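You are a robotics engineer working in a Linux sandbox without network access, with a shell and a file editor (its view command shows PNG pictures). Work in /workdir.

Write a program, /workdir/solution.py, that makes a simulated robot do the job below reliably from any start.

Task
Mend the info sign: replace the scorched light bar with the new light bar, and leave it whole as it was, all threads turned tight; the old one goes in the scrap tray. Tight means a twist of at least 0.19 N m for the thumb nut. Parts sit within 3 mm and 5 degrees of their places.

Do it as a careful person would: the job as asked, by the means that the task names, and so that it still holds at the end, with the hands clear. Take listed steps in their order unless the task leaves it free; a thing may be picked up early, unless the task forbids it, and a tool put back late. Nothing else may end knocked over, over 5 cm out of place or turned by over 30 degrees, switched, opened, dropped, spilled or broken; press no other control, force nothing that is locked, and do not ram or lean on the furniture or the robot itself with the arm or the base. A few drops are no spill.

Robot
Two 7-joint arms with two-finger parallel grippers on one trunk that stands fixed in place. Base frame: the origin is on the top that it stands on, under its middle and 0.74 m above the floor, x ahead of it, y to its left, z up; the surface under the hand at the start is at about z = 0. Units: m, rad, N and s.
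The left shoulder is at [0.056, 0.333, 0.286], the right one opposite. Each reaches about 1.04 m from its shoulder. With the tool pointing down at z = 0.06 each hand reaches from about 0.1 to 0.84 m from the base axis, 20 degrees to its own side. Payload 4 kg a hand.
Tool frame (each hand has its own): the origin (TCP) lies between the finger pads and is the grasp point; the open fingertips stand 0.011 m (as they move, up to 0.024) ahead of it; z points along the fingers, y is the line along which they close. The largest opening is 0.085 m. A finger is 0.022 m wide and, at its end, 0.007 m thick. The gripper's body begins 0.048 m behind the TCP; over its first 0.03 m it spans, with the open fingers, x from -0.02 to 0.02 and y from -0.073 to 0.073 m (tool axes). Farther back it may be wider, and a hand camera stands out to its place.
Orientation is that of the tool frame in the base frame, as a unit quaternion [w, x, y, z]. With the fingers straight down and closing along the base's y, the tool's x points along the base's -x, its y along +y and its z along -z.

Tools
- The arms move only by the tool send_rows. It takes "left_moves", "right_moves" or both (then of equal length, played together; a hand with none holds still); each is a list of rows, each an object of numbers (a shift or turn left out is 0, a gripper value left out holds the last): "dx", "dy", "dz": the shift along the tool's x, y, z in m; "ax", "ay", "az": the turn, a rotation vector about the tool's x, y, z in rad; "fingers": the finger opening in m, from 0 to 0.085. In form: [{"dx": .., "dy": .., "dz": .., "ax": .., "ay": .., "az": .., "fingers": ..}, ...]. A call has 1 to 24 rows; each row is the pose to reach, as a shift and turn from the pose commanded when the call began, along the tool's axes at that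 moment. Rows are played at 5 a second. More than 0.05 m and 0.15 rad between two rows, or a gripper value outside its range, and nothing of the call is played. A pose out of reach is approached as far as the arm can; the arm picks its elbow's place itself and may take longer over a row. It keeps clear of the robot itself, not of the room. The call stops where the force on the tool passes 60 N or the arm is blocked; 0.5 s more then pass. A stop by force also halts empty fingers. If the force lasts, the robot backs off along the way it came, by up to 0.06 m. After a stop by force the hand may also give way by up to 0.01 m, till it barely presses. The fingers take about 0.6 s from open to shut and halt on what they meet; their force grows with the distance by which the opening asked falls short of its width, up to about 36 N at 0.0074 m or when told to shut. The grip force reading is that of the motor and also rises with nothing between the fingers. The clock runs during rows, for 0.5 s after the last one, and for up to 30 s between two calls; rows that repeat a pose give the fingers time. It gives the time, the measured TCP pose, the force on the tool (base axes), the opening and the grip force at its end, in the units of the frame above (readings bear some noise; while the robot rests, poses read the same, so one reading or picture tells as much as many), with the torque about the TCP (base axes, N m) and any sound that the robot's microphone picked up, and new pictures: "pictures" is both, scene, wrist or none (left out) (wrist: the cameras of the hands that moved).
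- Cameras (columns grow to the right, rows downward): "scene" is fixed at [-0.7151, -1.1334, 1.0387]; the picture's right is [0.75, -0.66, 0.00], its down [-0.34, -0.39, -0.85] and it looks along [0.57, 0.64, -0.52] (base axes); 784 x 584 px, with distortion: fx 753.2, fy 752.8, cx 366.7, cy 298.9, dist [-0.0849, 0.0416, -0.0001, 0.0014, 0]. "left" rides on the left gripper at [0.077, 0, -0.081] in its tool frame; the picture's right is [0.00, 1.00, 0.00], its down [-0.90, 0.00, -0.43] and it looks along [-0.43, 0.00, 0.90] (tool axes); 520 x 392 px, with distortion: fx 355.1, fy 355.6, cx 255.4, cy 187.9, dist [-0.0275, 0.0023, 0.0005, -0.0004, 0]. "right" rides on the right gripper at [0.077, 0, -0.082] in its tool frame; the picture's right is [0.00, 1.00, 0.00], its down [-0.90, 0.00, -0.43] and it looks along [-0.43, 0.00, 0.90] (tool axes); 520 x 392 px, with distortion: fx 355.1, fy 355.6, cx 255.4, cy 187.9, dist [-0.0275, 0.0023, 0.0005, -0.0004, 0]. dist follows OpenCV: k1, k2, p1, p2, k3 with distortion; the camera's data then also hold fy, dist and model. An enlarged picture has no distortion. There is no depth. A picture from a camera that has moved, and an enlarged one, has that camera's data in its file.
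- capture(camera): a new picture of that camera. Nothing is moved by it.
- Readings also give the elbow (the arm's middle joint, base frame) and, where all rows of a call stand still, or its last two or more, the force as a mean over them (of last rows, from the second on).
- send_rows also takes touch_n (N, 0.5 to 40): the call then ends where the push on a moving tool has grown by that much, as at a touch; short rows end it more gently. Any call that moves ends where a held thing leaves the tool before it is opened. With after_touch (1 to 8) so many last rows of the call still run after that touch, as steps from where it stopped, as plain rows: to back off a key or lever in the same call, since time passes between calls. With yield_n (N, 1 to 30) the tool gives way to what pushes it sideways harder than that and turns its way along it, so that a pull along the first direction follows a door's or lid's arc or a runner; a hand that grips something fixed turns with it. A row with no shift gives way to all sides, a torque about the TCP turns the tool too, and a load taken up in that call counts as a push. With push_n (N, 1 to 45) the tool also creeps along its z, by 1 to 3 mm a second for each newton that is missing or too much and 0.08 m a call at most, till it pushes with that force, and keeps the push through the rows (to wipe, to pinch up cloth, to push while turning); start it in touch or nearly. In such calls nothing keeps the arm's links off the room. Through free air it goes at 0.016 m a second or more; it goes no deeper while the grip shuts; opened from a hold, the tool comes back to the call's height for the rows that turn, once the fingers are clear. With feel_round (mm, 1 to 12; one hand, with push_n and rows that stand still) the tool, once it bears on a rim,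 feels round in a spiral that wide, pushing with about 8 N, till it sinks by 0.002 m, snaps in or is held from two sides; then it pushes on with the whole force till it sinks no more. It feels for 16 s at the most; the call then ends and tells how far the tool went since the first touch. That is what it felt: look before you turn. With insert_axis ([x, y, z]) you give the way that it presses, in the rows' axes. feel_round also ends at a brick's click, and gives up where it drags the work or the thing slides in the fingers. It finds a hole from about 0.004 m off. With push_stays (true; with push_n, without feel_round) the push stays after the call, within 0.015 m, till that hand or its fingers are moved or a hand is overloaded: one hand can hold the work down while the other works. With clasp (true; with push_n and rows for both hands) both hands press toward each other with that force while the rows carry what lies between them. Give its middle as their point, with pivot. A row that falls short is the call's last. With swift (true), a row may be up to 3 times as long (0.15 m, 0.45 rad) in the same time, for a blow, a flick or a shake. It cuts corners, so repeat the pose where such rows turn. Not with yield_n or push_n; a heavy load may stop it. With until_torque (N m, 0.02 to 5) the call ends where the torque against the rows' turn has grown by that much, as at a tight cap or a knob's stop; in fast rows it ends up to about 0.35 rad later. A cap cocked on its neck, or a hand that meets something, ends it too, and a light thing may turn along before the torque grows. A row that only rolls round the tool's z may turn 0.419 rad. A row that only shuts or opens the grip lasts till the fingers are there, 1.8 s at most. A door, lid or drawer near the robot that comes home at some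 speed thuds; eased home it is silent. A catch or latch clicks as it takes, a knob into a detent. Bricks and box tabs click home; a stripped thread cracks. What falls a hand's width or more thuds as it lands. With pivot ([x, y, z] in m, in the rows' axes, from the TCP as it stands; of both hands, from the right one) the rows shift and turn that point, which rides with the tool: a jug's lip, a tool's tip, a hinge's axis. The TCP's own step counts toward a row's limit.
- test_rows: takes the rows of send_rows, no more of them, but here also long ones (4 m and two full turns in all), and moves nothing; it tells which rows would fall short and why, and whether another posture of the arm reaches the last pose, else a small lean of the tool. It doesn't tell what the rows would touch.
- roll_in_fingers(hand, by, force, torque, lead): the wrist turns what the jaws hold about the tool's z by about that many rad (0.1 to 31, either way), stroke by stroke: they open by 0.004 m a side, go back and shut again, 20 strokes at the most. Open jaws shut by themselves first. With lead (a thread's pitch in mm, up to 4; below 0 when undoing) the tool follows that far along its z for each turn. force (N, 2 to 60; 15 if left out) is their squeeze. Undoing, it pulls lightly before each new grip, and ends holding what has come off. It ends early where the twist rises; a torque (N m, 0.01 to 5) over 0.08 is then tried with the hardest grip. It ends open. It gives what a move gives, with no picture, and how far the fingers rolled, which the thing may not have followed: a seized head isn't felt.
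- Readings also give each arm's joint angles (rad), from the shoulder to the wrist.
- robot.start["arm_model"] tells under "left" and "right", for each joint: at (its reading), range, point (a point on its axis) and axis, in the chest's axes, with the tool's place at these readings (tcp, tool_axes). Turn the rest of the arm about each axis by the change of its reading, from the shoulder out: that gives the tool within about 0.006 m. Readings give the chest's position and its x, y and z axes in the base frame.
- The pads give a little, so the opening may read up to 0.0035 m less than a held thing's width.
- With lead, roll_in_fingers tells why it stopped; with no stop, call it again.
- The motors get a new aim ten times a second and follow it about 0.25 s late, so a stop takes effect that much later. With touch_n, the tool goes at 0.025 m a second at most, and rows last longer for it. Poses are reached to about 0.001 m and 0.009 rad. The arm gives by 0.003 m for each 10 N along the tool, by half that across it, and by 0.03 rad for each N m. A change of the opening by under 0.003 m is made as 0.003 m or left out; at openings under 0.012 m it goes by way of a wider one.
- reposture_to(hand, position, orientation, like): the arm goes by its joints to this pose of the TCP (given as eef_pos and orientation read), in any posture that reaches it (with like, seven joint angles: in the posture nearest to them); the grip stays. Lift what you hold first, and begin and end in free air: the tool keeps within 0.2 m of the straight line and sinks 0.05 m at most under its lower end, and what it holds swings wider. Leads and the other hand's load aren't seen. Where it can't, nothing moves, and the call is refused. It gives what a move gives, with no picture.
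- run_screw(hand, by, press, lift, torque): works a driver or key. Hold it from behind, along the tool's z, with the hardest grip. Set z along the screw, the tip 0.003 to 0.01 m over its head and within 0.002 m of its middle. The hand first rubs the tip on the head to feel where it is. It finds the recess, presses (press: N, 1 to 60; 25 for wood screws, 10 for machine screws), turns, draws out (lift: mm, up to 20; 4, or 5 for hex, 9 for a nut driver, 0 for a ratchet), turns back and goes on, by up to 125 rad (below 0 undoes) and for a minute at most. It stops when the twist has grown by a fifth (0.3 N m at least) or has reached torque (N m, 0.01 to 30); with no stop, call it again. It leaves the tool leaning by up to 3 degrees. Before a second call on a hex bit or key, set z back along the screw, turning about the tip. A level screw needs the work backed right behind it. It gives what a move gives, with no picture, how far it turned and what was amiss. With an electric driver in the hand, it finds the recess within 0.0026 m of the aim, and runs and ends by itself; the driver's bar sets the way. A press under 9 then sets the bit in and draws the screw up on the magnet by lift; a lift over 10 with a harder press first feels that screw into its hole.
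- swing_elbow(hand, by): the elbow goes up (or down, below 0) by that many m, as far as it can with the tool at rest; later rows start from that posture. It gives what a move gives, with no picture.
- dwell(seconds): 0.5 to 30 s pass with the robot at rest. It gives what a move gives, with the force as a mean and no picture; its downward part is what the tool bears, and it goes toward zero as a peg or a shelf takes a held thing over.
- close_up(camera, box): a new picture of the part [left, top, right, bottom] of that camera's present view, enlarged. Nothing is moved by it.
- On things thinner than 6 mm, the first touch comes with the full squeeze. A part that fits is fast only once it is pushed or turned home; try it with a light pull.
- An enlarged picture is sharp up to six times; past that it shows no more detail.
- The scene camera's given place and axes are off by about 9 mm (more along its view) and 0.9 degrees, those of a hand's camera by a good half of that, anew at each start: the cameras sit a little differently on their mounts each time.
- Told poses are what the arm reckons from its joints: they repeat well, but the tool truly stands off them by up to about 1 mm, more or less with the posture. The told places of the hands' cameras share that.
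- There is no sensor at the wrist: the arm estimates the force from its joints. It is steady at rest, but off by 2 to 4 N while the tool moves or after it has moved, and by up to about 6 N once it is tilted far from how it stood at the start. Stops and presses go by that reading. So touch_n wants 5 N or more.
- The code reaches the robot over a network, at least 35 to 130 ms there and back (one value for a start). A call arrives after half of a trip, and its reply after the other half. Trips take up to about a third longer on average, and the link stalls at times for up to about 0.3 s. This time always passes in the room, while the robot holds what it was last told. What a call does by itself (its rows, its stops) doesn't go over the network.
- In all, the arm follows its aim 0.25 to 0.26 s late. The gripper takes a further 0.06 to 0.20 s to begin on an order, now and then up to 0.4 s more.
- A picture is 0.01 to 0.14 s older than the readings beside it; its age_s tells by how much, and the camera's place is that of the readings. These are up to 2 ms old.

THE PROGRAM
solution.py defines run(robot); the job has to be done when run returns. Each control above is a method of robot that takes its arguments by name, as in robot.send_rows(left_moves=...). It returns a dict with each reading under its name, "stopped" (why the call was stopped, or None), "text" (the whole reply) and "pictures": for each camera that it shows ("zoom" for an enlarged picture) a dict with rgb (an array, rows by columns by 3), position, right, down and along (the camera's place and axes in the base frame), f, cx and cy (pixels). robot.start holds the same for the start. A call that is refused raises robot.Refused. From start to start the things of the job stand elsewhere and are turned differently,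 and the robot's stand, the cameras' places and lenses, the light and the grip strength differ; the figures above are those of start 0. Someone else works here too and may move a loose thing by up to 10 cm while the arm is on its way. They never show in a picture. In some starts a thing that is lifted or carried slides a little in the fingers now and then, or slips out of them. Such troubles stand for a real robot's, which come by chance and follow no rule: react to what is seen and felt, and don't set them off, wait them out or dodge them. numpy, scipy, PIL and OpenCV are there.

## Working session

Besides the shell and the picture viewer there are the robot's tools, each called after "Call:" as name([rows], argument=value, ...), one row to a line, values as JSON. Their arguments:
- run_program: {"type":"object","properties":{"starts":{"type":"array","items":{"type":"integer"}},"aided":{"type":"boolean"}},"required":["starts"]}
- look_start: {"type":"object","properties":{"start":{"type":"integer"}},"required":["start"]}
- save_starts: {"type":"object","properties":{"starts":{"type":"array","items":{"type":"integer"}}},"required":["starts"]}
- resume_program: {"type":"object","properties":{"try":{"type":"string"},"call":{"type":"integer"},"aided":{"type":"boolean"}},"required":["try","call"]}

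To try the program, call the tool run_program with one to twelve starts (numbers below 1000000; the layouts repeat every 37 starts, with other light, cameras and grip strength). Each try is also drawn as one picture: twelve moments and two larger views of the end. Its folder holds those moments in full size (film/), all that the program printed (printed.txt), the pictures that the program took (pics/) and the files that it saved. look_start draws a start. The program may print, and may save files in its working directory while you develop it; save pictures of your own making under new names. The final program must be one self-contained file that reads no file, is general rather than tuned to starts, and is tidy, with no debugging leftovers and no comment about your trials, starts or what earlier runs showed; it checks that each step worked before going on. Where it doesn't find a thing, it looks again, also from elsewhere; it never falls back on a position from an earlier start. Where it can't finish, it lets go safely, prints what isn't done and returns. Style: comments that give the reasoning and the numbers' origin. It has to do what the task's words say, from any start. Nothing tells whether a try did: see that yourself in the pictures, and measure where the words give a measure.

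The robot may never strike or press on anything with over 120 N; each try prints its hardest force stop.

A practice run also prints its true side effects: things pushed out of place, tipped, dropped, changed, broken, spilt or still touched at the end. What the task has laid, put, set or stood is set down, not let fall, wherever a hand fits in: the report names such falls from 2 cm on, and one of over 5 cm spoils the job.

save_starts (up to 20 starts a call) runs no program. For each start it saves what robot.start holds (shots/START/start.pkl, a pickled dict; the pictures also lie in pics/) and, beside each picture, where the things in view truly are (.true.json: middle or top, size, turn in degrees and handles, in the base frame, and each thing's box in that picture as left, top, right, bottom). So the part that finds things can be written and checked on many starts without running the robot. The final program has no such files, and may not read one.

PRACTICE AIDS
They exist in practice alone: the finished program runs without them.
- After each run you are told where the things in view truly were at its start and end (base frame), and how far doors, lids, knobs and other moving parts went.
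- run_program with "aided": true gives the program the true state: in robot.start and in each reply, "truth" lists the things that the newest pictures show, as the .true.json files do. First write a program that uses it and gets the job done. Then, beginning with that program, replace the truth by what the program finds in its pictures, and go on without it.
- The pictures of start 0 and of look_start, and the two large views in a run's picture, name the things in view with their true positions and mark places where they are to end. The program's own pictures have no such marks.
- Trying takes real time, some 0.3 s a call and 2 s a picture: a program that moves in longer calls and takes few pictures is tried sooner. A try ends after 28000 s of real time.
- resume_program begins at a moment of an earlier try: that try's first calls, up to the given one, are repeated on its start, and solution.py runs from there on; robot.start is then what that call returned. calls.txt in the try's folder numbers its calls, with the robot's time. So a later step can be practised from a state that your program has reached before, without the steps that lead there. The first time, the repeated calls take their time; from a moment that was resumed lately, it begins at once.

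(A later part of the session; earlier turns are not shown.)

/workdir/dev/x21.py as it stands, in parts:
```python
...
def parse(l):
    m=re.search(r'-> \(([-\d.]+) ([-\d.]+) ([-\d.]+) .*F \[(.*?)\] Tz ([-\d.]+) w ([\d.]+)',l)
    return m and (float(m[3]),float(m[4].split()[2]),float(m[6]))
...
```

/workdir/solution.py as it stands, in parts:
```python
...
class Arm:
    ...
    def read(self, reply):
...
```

View /workdir/dev/m_inside079.jpg

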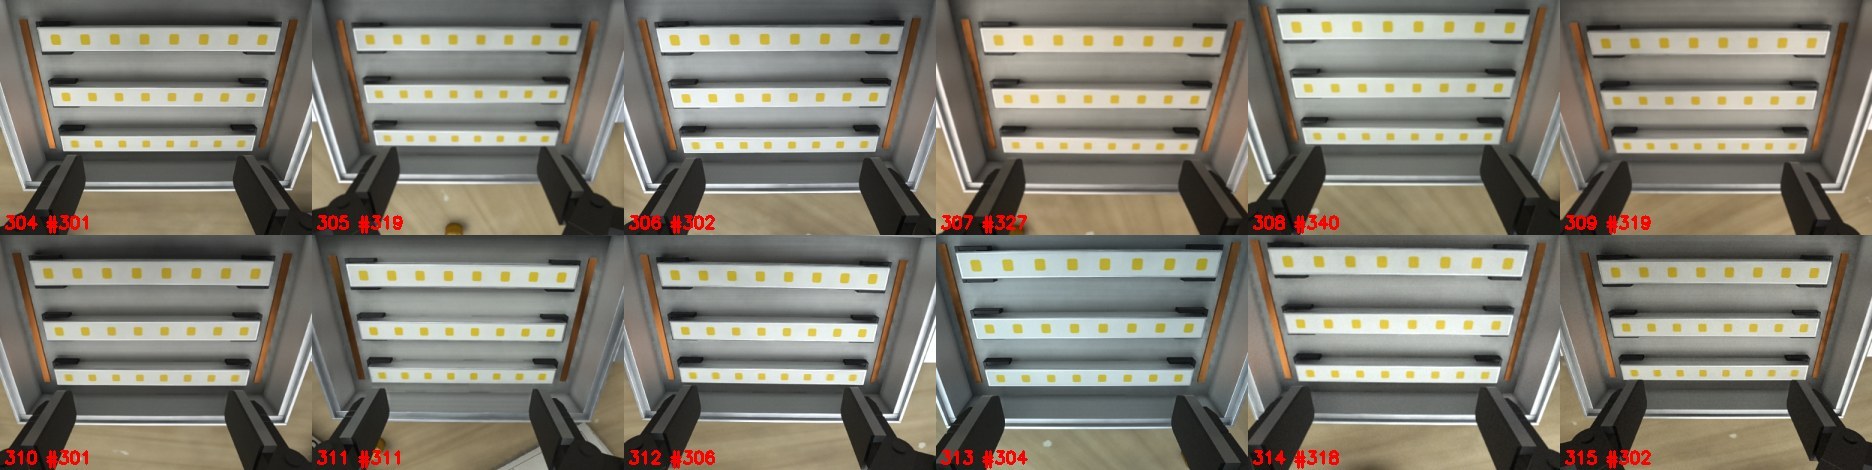

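View /workdir/dev/m_ends079.jpg

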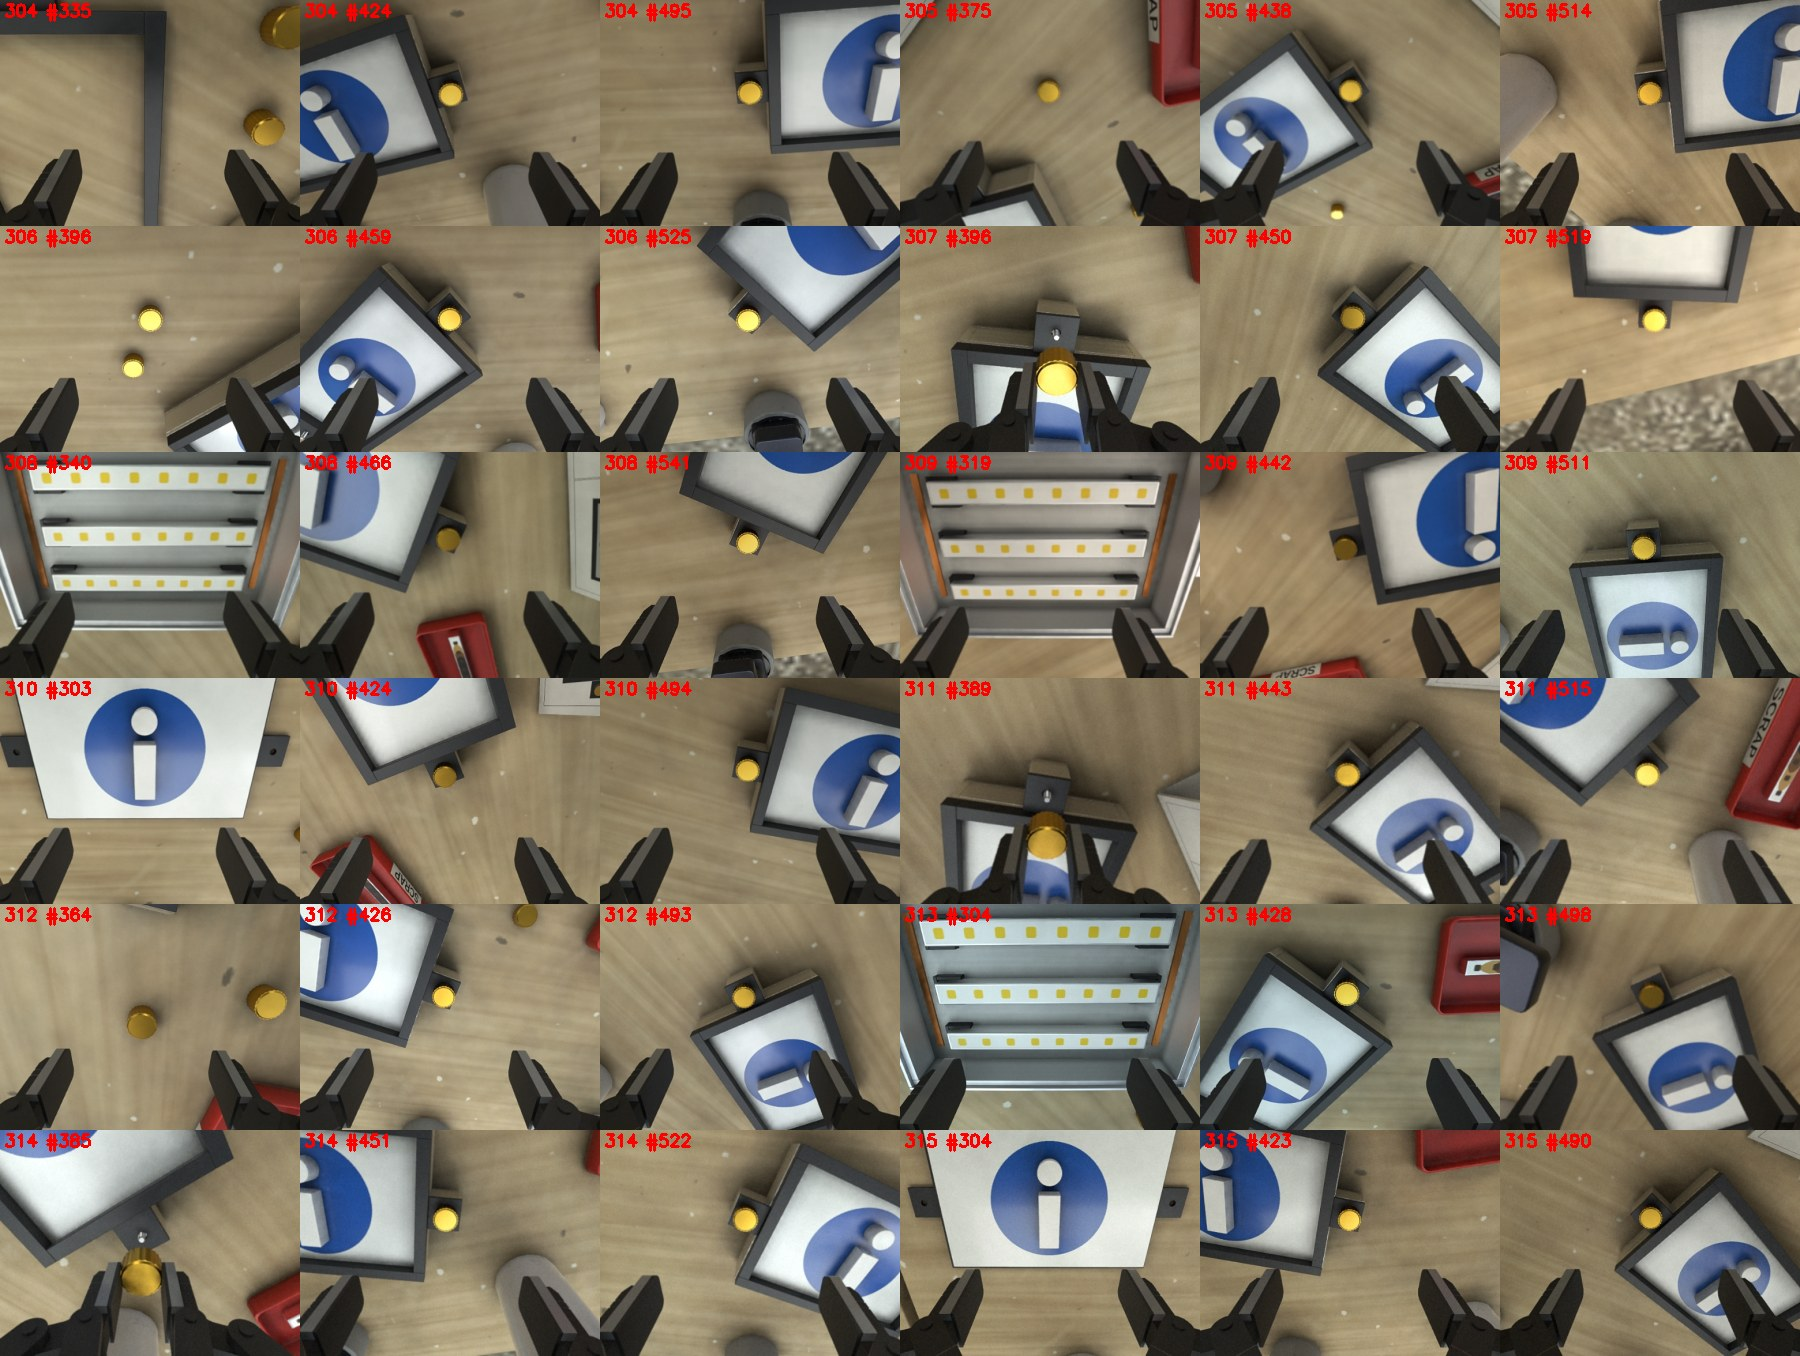

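Call:
run_program(starts=[316,317,318,319,320,321,322,323,324,325,326,327])

```text
start 316: the program ran to its end; ended at 1141 s after 527 calls; force stops 0; side effects: none; picture: runs/080_start316/film.png
truly, at the start (base frame, m): sign housing middle [0.363, 0.186, 0.027], turned -146.0 degrees; sign face middle [0.363, 0.186, 0.047], turned -146.0 degrees; sign frame middle [0.363, 0.186, 0.047], turned -146.0 degrees; thumb nut middle [0.483, 0.266, 0.053], turned -146.0 degrees; thumb nut middle [0.242, 0.105, 0.053], turned -146.0 degrees; scrap top [0.339, -0.246, 0.004], turned 98.0 degrees; scrap tray middle [0.339, -0.246, 0.014], turned 98.0 degrees; repair leaflet middle [0.661, 0.078, 0.133], turned -90.0 degrees
truly, at the end (base frame, m): sign housing middle [0.362, 0.183, 0.027], turned -146.0 degrees; sign face middle [0.362, 0.183, 0.047], turned -146.0 degrees; sign frame middle [0.362, 0.183, 0.047], turned -146.0 degrees; thumb nut middle [0.483, 0.264, 0.053], turned 57.0 degrees; thumb nut middle [0.242, 0.102, 0.053], turned -25.0 degrees; scorched light bar middle [0.339, -0.244, 0.012], turned 98.0 degrees; scrap top [0.339, -0.246, 0.004], turned 98.0 degrees
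Setback: the thumb nut slipped out of the fingers.
A thumb nut is tight: it bore 0.50 N m.
A thumb nut is tight: it bore 0.55 N m.
The sign is mended.

start 317: the program ran to its end; ended at 935 s after 451 calls; force stops 0; side effects: none; picture: runs/080_start317/film.png
truly, at the start (base frame, m): sign housing middle [0.335, -0.208, 0.027], turned -66.0 degrees; new light bar middle [0.188, -0.578, 0.008], turned 9.0 degrees; sign face middle [0.335, -0.208, 0.047], turned -66.0 degrees; sign frame middle [0.335, -0.208, 0.047], turned -66.0 degrees; thumb nut middle [0.276, -0.075, 0.053], turned -66.0 degrees; thumb nut middle [0.394, -0.341, 0.053], turned -66.0 degrees; scrap top [0.417, -0.565, 0.004], turned -103.0 degrees; repair leaflet middle [0.659, -0.171, 0.133], turned -101.0 degrees; scrap tray middle [0.417, -0.565, 0.014], turned -103.0 degrees
truly, at the end (base frame, m): sign housing middle [0.335, -0.21, 0.027], turned -66.0 degrees; sign face middle [0.335, -0.21, 0.047], turned -67.0 degrees; sign frame middle [0.335, -0.21, 0.047], turned -66.0 degrees; thumb nut middle [0.277, -0.077, 0.053], turned 72.0 degrees; thumb nut middle [0.393, -0.343, 0.053], turned 67.0 degrees; scorched light bar middle [0.417, -0.565, 0.012], turned -103.0 degrees; scrap top [0.417, -0.565, 0.004], turned -103.0 degrees
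A thumb nut is tight: it bore 0.53 N m.
A thumb nut is tight: it bore 0.52 N m.
The sign is mended.

start 318: the program ran to its end; ended at 1031 s after 489 calls; force stops 0; side effects: none; picture: runs/080_start318/film.png
truly, at the start (base frame, m): sign housing middle [0.268, -0.048, 0.027], turned -138.0 degrees; new light bar middle [0.17, -0.583, 0.008], turned -74.0 degrees; sign face middle [0.268, -0.048, 0.047], turned -138.0 degrees; sign frame middle [0.268, -0.048, 0.047], turned -138.0 degrees; thumb nut middle [0.376, 0.05, 0.053], turned -138.0 degrees; thumb nut middle [0.161, -0.145, 0.053], turned -138.0 degrees; scrap top [0.399, -0.496, 0.004], turned -90.0 degrees; repair leaflet middle [0.602, -0.211, 0.133], turned -100.0 degrees; scrap tray middle [0.399, -0.496, 0.014], turned -90.0 degrees
truly, at the end (base frame, m): sign housing middle [0.268, -0.045, 0.027], turned -137.0 degrees; sign face middle [0.269, -0.045, 0.047], turned -137.0 degrees; sign frame middle [0.268, -0.046, 0.047], turned -137.0 degrees; thumb nut middle [0.374, 0.054, 0.053], turned 102.0 degrees; thumb nut middle [0.162, -0.144, 0.053], turned 1.0 degrees; scorched light bar middle [0.4, -0.496, 0.012], turned 90.0 degrees; scrap top [0.399, -0.496, 0.004], turned -90.0 degrees
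A thumb nut is tight: it bore 0.42 N m.
Setback: the thumb nut isn't where it was.
A thumb nut is tight: it bore 0.52 N m.
The sign is mended.

start 319: the program ran to its end; ended at 955 s after 443 calls; force stops 0; side effects: none; picture: runs/080_start319/film.png
truly, at the start (base frame, m): sign housing middle [0.358, -0.058, 0.027], turned -66.0 degrees; new light bar middle [0.291, -0.386, 0.008], turned 45.0 degrees; sign face middle [0.358, -0.058, 0.047], turned -66.0 degrees; sign frame middle [0.358, -0.058, 0.047], turned -66.0 degrees; thumb nut middle [0.298, 0.074, 0.053], turned -66.0 degrees; thumb nut middle [0.418, -0.19, 0.053], turned -66.0 degrees; scrap top [0.507, -0.386, 0.004], turned -105.0 degrees; repair leaflet middle [0.628, -0.003, 0.133], turned -92.0 degrees; scrap tray middle [0.507, -0.386, 0.014], turned -105.0 degrees
truly, at the end (base frame, m): sign housing middle [0.357, -0.057, 0.027], turned -65.0 degrees; sign face middle [0.357, -0.057, 0.047], turned -65.0 degrees; sign frame middle [0.357, -0.057, 0.047], turned -66.0 degrees; thumb nut middle [0.297, 0.074, 0.053], turned -179.0 degrees; thumb nut middle [0.418, -0.189, 0.053], turned 81.0 degrees; scorched light bar middle [0.509, -0.386, 0.012], turned -105.0 degrees; scrap top [0.507, -0.386, 0.004], turned -105.0 degrees
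A thumb nut is tight: it bore 0.69 N m.
A thumb nut is tight: it bore 0.55 N m.
The sign is mended.

start 320: the program ran to its end; ended at 1059 s after 485 calls; force stops 0; side effects: none; picture: runs/080_start320/film.png
truly, at the start (base frame, m): sign housing middle [0.411, 0.208, 0.027], turned -91.0 degrees; new light bar middle [0.093, -0.141, 0.008], turned 71.0 degrees; sign face middle [0.411, 0.208, 0.047], turned -91.0 degrees; sign frame middle [0.411, 0.208, 0.047], turned -91.0 degrees; thumb nut middle [0.414, 0.353, 0.053], turned -91.0 degrees; thumb nut middle [0.408, 0.063, 0.053], turned -91.0 degrees; scrap top [0.369, -0.106, 0.004], turned -81.0 degrees; scrap tray middle [0.369, -0.106, 0.014], turned -81.0 degrees; repair leaflet middle [0.691, 0.086, 0.133], turned -97.0 degrees
truly, at the end (base frame, m): sign housing middle [0.411, 0.207, 0.027], turned -91.0 degrees; sign face middle [0.411, 0.207, 0.047], turned -91.0 degrees; sign frame middle [0.411, 0.207, 0.047], turned -90.0 degrees; thumb nut middle [0.409, 0.062, 0.053], turned 55.0 degrees; scorched light bar middle [0.368, -0.105, 0.012], turned -81.0 degrees; scrap top [0.369, -0.106, 0.004], turned -81.0 degrees
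Setback: the new bar isn't where it was.
A thumb nut is tight: it bore 0.62 N m.
A thumb nut is tight: it bore 0.45 N m.
The sign is mended.

start 321: the program ran to its end; ended at 1020 s after 506 calls; force stops 0; side effects: none; picture: runs/080_start321/film.png
truly, at the start (base frame, m): sign housing middle [0.313, -0.103, 0.027], turned -57.0 degrees; new light bar middle [0.161, -0.402, 0.008], turned 71.0 degrees; sign face middle [0.313, -0.103, 0.047], turned -57.0 degrees; sign frame middle [0.313, -0.103, 0.047], turned -57.0 degrees; thumb nut middle [0.234, 0.019, 0.053], turned -57.0 degrees; thumb nut middle [0.392, -0.224, 0.053], turned -57.0 degrees; scrap top [0.464, -0.502, 0.004], turned 82.0 degrees; scrap tray middle [0.464, -0.502, 0.014], turned 82.0 degrees; repair leaflet middle [0.675, -0.327, 0.133], turned -84.0 degrees
truly, at the end (base frame, m): sign housing middle [0.312, -0.103, 0.027], turned -57.0 degrees; sign face middle [0.313, -0.103, 0.047], turned -57.0 degrees; sign frame middle [0.313, -0.104, 0.047], turned -57.0 degrees; thumb nut middle [0.234, 0.019, 0.053], turned 29.0 degrees; thumb nut middle [0.391, -0.225, 0.053], turned 69.0 degrees; scorched light bar middle [0.466, -0.502, 0.012], turned -98.0 degrees; scrap top [0.464, -0.502, 0.004], turned 82.0 degrees
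Setback: the new bar slipped out of the fingers.
A thumb nut is tight: it bore 0.62 N m.
A thumb nut is tight: it bore 0.62 N m.
The sign is mended.

start 322: the program ran to its end; ended at 936 s after 441 calls; force stops 0; side effects: none; picture: runs/080_start322/film.png
truly, at the start (base frame, m): sign housing middle [0.42, -0.046, 0.027], turned -119.0 degrees; new light bar middle [0.251, -0.373, 0.008], turned 135.0 degrees; sign face middle [0.42, -0.046, 0.047], turned -119.0 degrees; sign frame middle [0.42, -0.046, 0.047], turned -119.0 degrees; thumb nut middle [0.49, 0.081, 0.053], turned -119.0 degrees; thumb nut middle [0.35, -0.173, 0.053], turned -119.0 degrees; scrap top [0.449, -0.463, 0.004], turned -66.0 degrees; scrap tray middle [0.449, -0.463, 0.014], turned -66.0 degrees; repair leaflet middle [0.735, -0.164, 0.133], turned -90.0 degrees
truly, at the end (base frame, m): sign housing middle [0.42, -0.046, 0.027], turned -119.0 degrees; sign face middle [0.42, -0.046, 0.047], turned -119.0 degrees; sign frame middle [0.42, -0.046, 0.047], turned -119.0 degrees; thumb nut middle [0.49, 0.081, 0.053], turned 15.0 degrees; thumb nut middle [0.349, -0.173, 0.053], turned 155.0 degrees; scorched light bar middle [0.45, -0.462, 0.012], turned 114.0 degrees; scrap top [0.449, -0.463, 0.004], turned -66.0 degrees
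A thumb nut is tight: it bore 0.47 N m.
A thumb nut is tight: it bore 0.67 N m.
The sign is mended.

start 323: the program ran to its end; ended at 952 s after 453 calls; force stops 0; side effects: none; picture: runs/080_start323/film.png
truly, at the start (base frame, m): sign housing middle [0.283, 0.176, 0.027], turned -110.0 degrees; sign face middle [0.283, 0.176, 0.047], turned -110.0 degrees; sign frame middle [0.283, 0.176, 0.047], turned -110.0 degrees; thumb nut middle [0.333, 0.312, 0.053], turned -110.0 degrees; thumb nut middle [0.233, 0.039, 0.053], turned -110.0 degrees; scrap top [0.443, -0.23, 0.004], turned -87.0 degrees; repair leaflet middle [0.627, 0.061, 0.133], turned -87.0 degrees; scrap tray middle [0.443, -0.23, 0.014], turned -87.0 degrees
truly, at the end (base frame, m): sign housing middle [0.281, 0.174, 0.027], turned -110.0 degrees; sign face middle [0.281, 0.173, 0.047], turned -110.0 degrees; sign frame middle [0.281, 0.174, 0.047], turned -110.0 degrees; thumb nut middle [0.331, 0.31, 0.053], turned -134.0 degrees; thumb nut middle [0.231, 0.038, 0.053], turned -150.0 degrees; scorched light bar middle [0.443, -0.232, 0.012], turned -87.0 degrees; scrap top [0.443, -0.23, 0.004], turned -87.0 degrees
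A thumb nut is tight: it bore 0.60 N m.
A thumb nut is tight: it bore 0.60 N m.
The sign is mended.

start 324: the program ran to its end; ended at 1003 s after 493 calls; force stops 0; side effects: none; picture: runs/080_start324/film.png
truly, at the start (base frame, m): sign housing middle [0.38, 0.097, 0.027], turned -82.0 degrees; new light bar middle [0.173, -0.151, 0.008], turned 81.0 degrees; sign face middle [0.38, 0.097, 0.047], turned -82.0 degrees; sign frame middle [0.38, 0.097, 0.047], turned -82.0 degrees; thumb nut middle [0.36, 0.24, 0.053], turned -82.0 degrees; thumb nut middle [0.401, -0.047, 0.053], turned -82.0 degrees; scrap top [0.441, -0.258, 0.004], turned 137.0 degrees; repair leaflet middle [0.664, 0.125, 0.133], turned -87.0 degrees; scrap tray middle [0.441, -0.258, 0.014], turned 137.0 degrees
truly, at the end (base frame, m): sign housing middle [0.381, 0.098, 0.027], turned -82.0 degrees; sign face middle [0.381, 0.098, 0.047], turned -82.0 degrees; sign frame middle [0.381, 0.097, 0.047], turned -82.0 degrees; thumb nut middle [0.36, 0.241, 0.053], turned 22.0 degrees; thumb nut middle [0.402, -0.046, 0.053], turned 88.0 degrees; scorched light bar middle [0.442, -0.257, 0.012], turned -43.0 degrees; scrap top [0.441, -0.258, 0.004], turned 137.0 degrees
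Setback: the light bar doesn't sit in its seat.
A thumb nut is tight: it bore 0.69 N m.
A thumb nut is tight: it bore 0.57 N m.
The sign is mended.

start 325: the program ran to its end; ended at 965 s after 487 calls; force stops 0; side effects: none; picture: runs/080_start325/film.png
truly, at the start (base frame, m): sign housing middle [0.266, -0.072, 0.027], turned -134.0 degrees; new light bar middle [0.22, -0.465, 0.008], turned -152.0 degrees; sign face middle [0.266, -0.072, 0.047], turned -134.0 degrees; sign frame middle [0.266, -0.072, 0.047], turned -134.0 degrees; thumb nut middle [0.366, 0.033, 0.053], turned -134.0 degrees; thumb nut middle [0.165, -0.177, 0.053], turned -134.0 degrees; scrap top [0.388, -0.441, 0.004], turned -91.0 degrees; scrap tray middle [0.388, -0.441, 0.014], turned -91.0 degrees; repair leaflet middle [0.671, -0.086, 0.133], turned -92.0 degrees
truly, at the end (base frame, m): sign housing middle [0.266, -0.072, 0.027], turned -134.0 degrees; sign face middle [0.266, -0.071, 0.047], turned -134.0 degrees; sign frame middle [0.266, -0.072, 0.047], turned -134.0 degrees; thumb nut middle [0.367, 0.032, 0.053], turned -86.0 degrees; thumb nut middle [0.165, -0.176, 0.053], turned 168.0 degrees; scorched light bar middle [0.389, -0.442, 0.012], turned 89.0 degrees; scrap top [0.388, -0.441, 0.004], turned -91.0 degrees
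A thumb nut is tight: it bore 0.53 N m.
A thumb nut is tight: it bore 0.63 N m.
The sign is mended.

start 326: the program ran to its end; ended at 991 s after 459 calls; force stops 0; side effects: none; picture: runs/080_start326/film.png
truly, at the start (base frame, m): sign housing middle [0.368, 0.079, 0.027], turned -68.0 degrees; new light bar middle [0.119, -0.181, 0.008], turned 55.0 degrees; sign face middle [0.368, 0.079, 0.047], turned -68.0 degrees; sign frame middle [0.368, 0.079, 0.047], turned -68.0 degrees; thumb nut middle [0.313, 0.214, 0.053], turned -68.0 degrees; thumb nut middle [0.423, -0.055, 0.053], turned -68.0 degrees; scrap top [0.366, -0.26, 0.004], turned -64.0 degrees; repair leaflet middle [0.636, -0.019, 0.133], turned -88.0 degrees; scrap tray middle [0.366, -0.26, 0.014], turned -64.0 degrees
truly, at the end (base frame, m): sign housing middle [0.368, 0.08, 0.027], turned -68.0 degrees; sign face middle [0.368, 0.08, 0.047], turned -68.0 degrees; sign frame middle [0.368, 0.08, 0.047], turned -68.0 degrees; thumb nut middle [0.423, -0.054, 0.053], turned 93.0 degrees; scorched light bar middle [0.366, -0.259, 0.012], turned -64.0 degrees; scrap top [0.366, -0.26, 0.004], turned -64.0 degrees
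A thumb nut is tight: it bore 0.51 N m.
A thumb nut is tight: it bore 0.49 N m.
The sign is mended.

start 327: the program ran to its end; ended at 933 s after 449 calls; force stops 0; side effects: none; picture: runs/080_start327/film.png
truly, at the start (base frame, m): sign housing middle [0.421, 0.156, 0.027], turned -99.0 degrees; new light bar middle [0.224, -0.085, 0.008], turned -26.0 degrees; sign face middle [0.421, 0.156, 0.047], turned -99.0 degrees; sign frame middle [0.421, 0.156, 0.047], turned -99.0 degrees; thumb nut middle [0.444, 0.299, 0.053], turned -99.0 degrees; thumb nut middle [0.397, 0.013, 0.053], turned -99.0 degrees; scrap top [0.415, -0.285, 0.004], turned -88.0 degrees; scrap tray middle [0.415, -0.285, 0.014], turned -88.0 degrees; repair leaflet middle [0.665, 0.008, 0.133], turned -87.0 degrees
truly, at the end (base frame, m): sign housing middle [0.418, 0.157, 0.027], turned -99.0 degrees; sign face middle [0.419, 0.157, 0.047], turned -99.0 degrees; sign frame middle [0.418, 0.158, 0.047], turned -99.0 degrees; thumb nut middle [0.441, 0.301, 0.053], turned 134.0 degrees; scorched light bar middle [0.415, -0.286, 0.012], turned -88.0 degrees; scrap top [0.415, -0.285, 0.004], turned -88.0 degrees
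A thumb nut is tight: it bore 0.60 N m.
A thumb nut is tight: it bore 0.59 N m.
The sign is mended.
```

```bash
cd /workdir && diff solution.py dev/final_078.py && echo same && python dev/inside.py '080_*' && cp dev/m.jpg dev/m_inside080.jpg && python dev/ends.py '080_*' && cp dev/m.jpg dev/m_ends080.jpg; ls -la dev/m_*080.jpg
```

```text
same
-rw-r--r-- 1 agent agent 436227 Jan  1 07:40 dev/m_ends080.jpg
-rw-r--r-- 1 agent agent 189995 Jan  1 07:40 dev/m_inside080.jpg
```

View /workdir/dev/m_inside080.jpg

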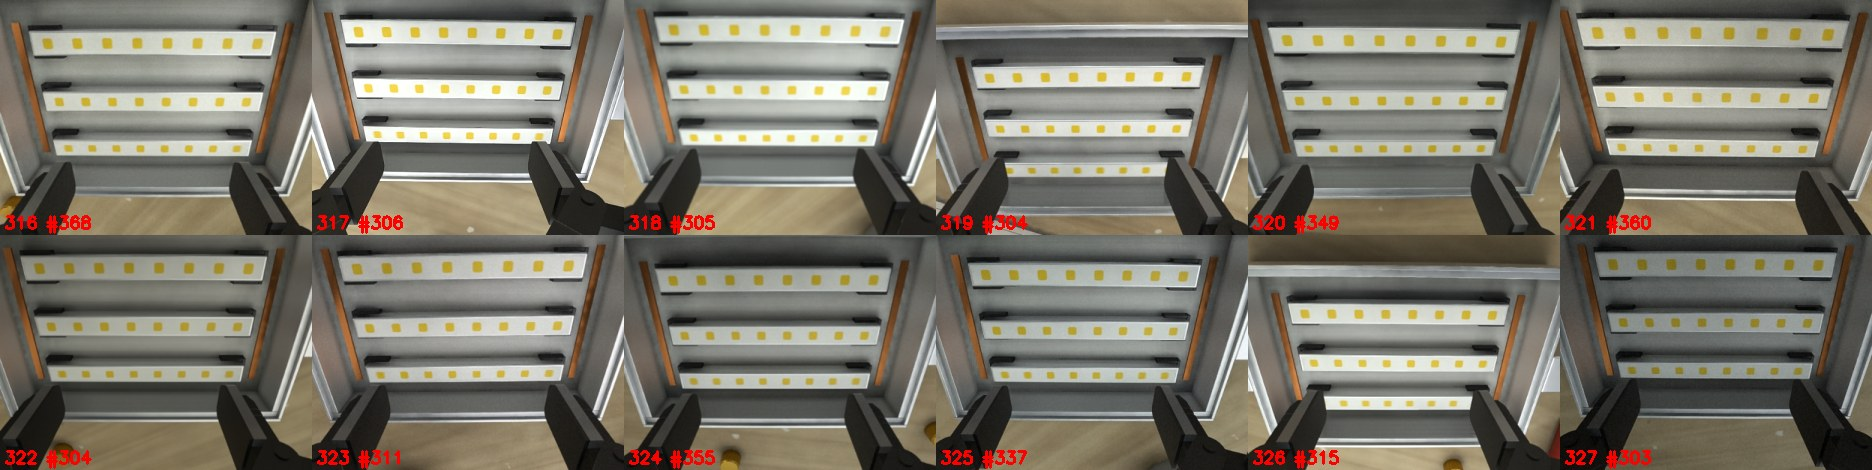

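View /workdir/dev/m_ends080.jpg

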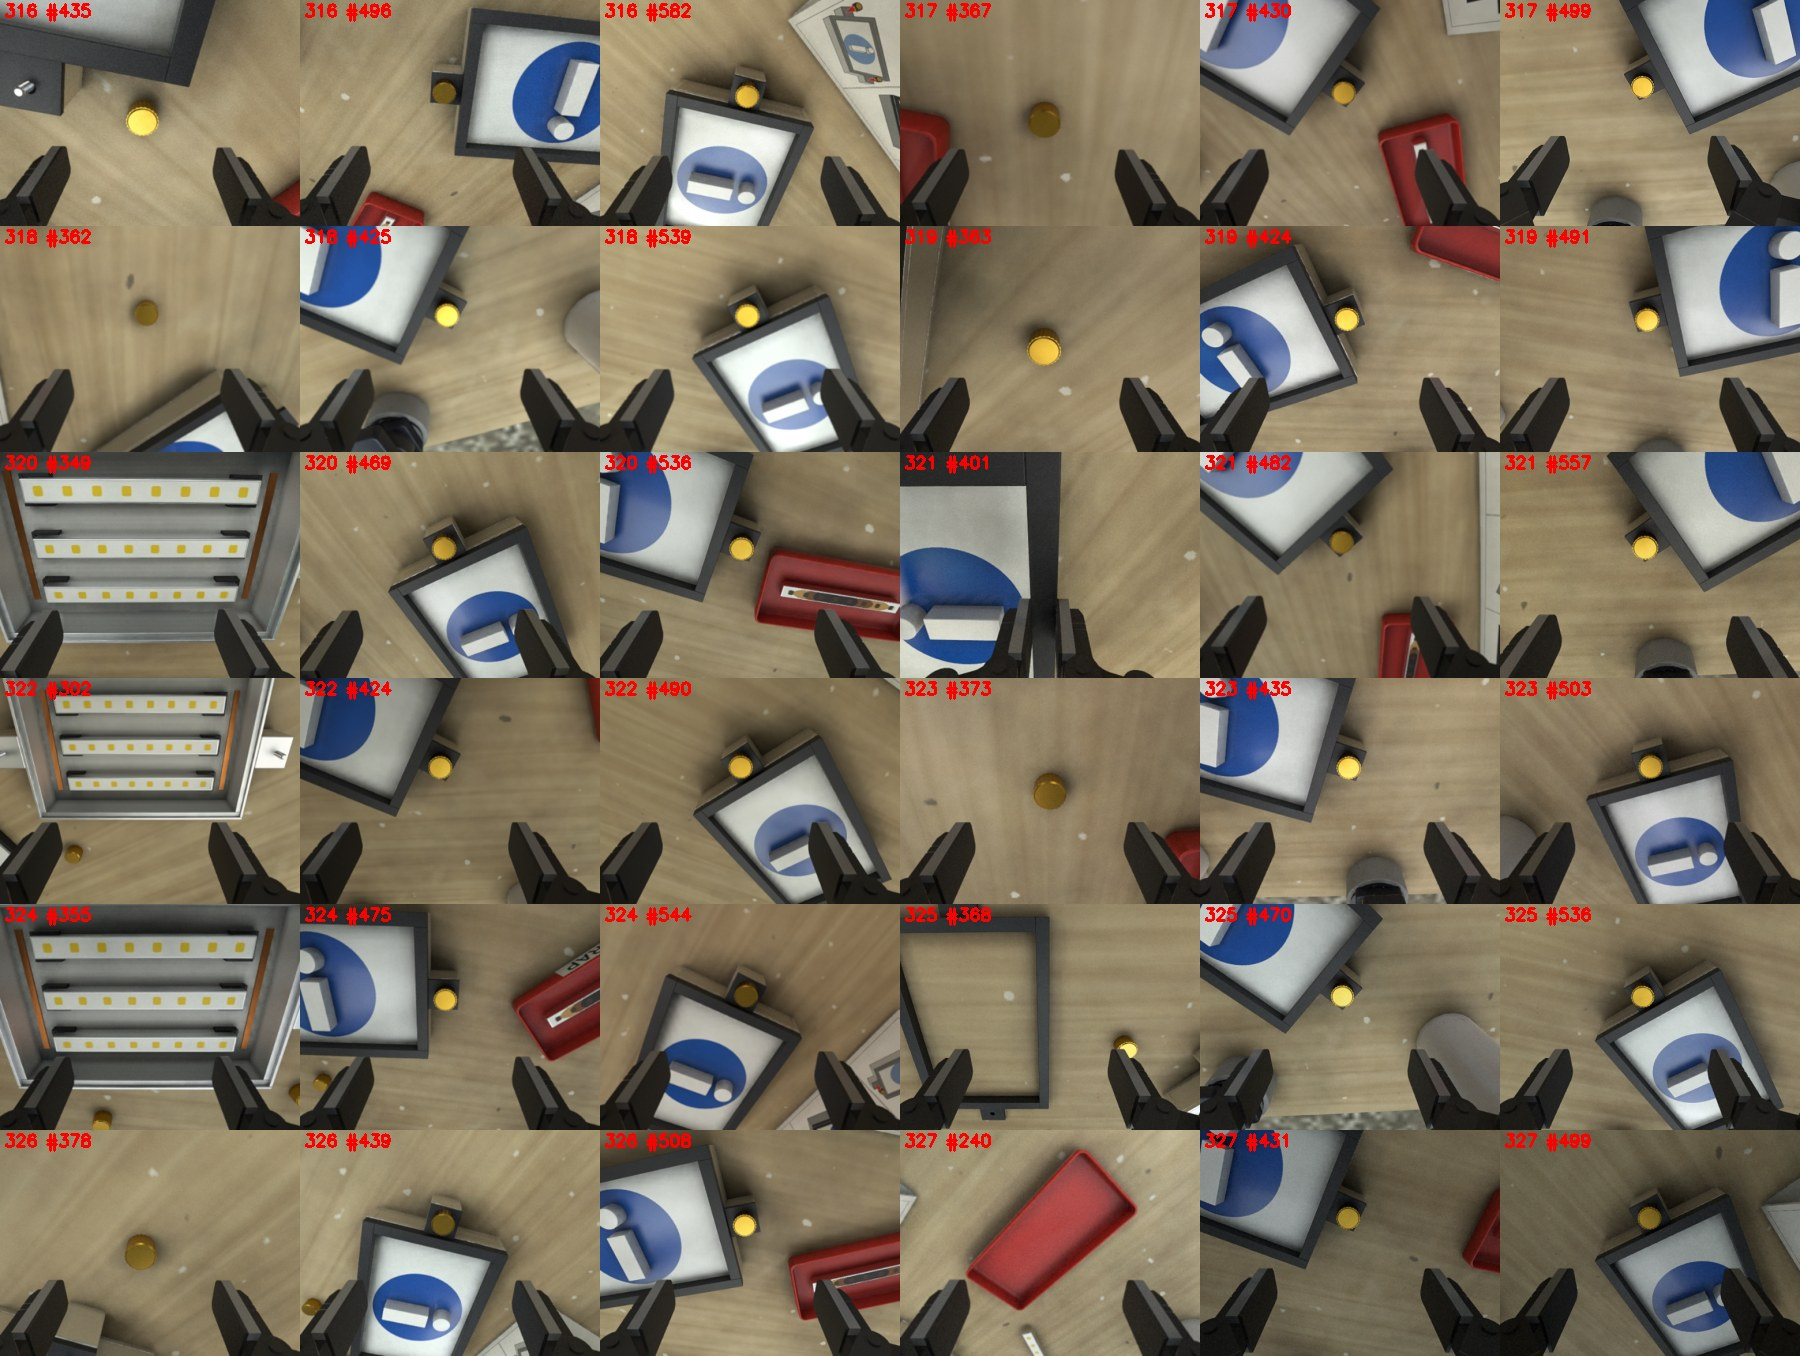

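```bash
cd /workdir && grep -nEi 'truth|open\(|pickle|\.json|imwrite|imread|os\.|start [0-9]|trial|earlier run' solution.py | head -20; python -c "import ast;ast.parse(open('solution.py').read());print('parses')"; grep -h "Setback" runs/07[89]_*/printed.txt runs/080_*/printed.txt | sort | uniq -c; grep -h "bore" runs/07[89]_*/printed.txt runs/080_*/printed.txt | awk '{print $8}' | sort -n | sed -n '1p;$p'; grep -l "The sign is mended" runs/07[89]_*/printed.txt runs/080_*/printed.txt | wc -l
```

```text
parses
      1 Setback: the frame didn't go into its place.
      1 Setback: the frame isn't where it was.
      1 Setback: the light bar doesn't sit in its seat.
      1 Setback: the new bar isn't where it was.
      2 Setback: the new bar slipped out of the fingers.
      2 Setback: the thumb nut isn't where it was.
      3 Setback: the thumb nut slipped out of the fingers.
0.42
0.74
36
```

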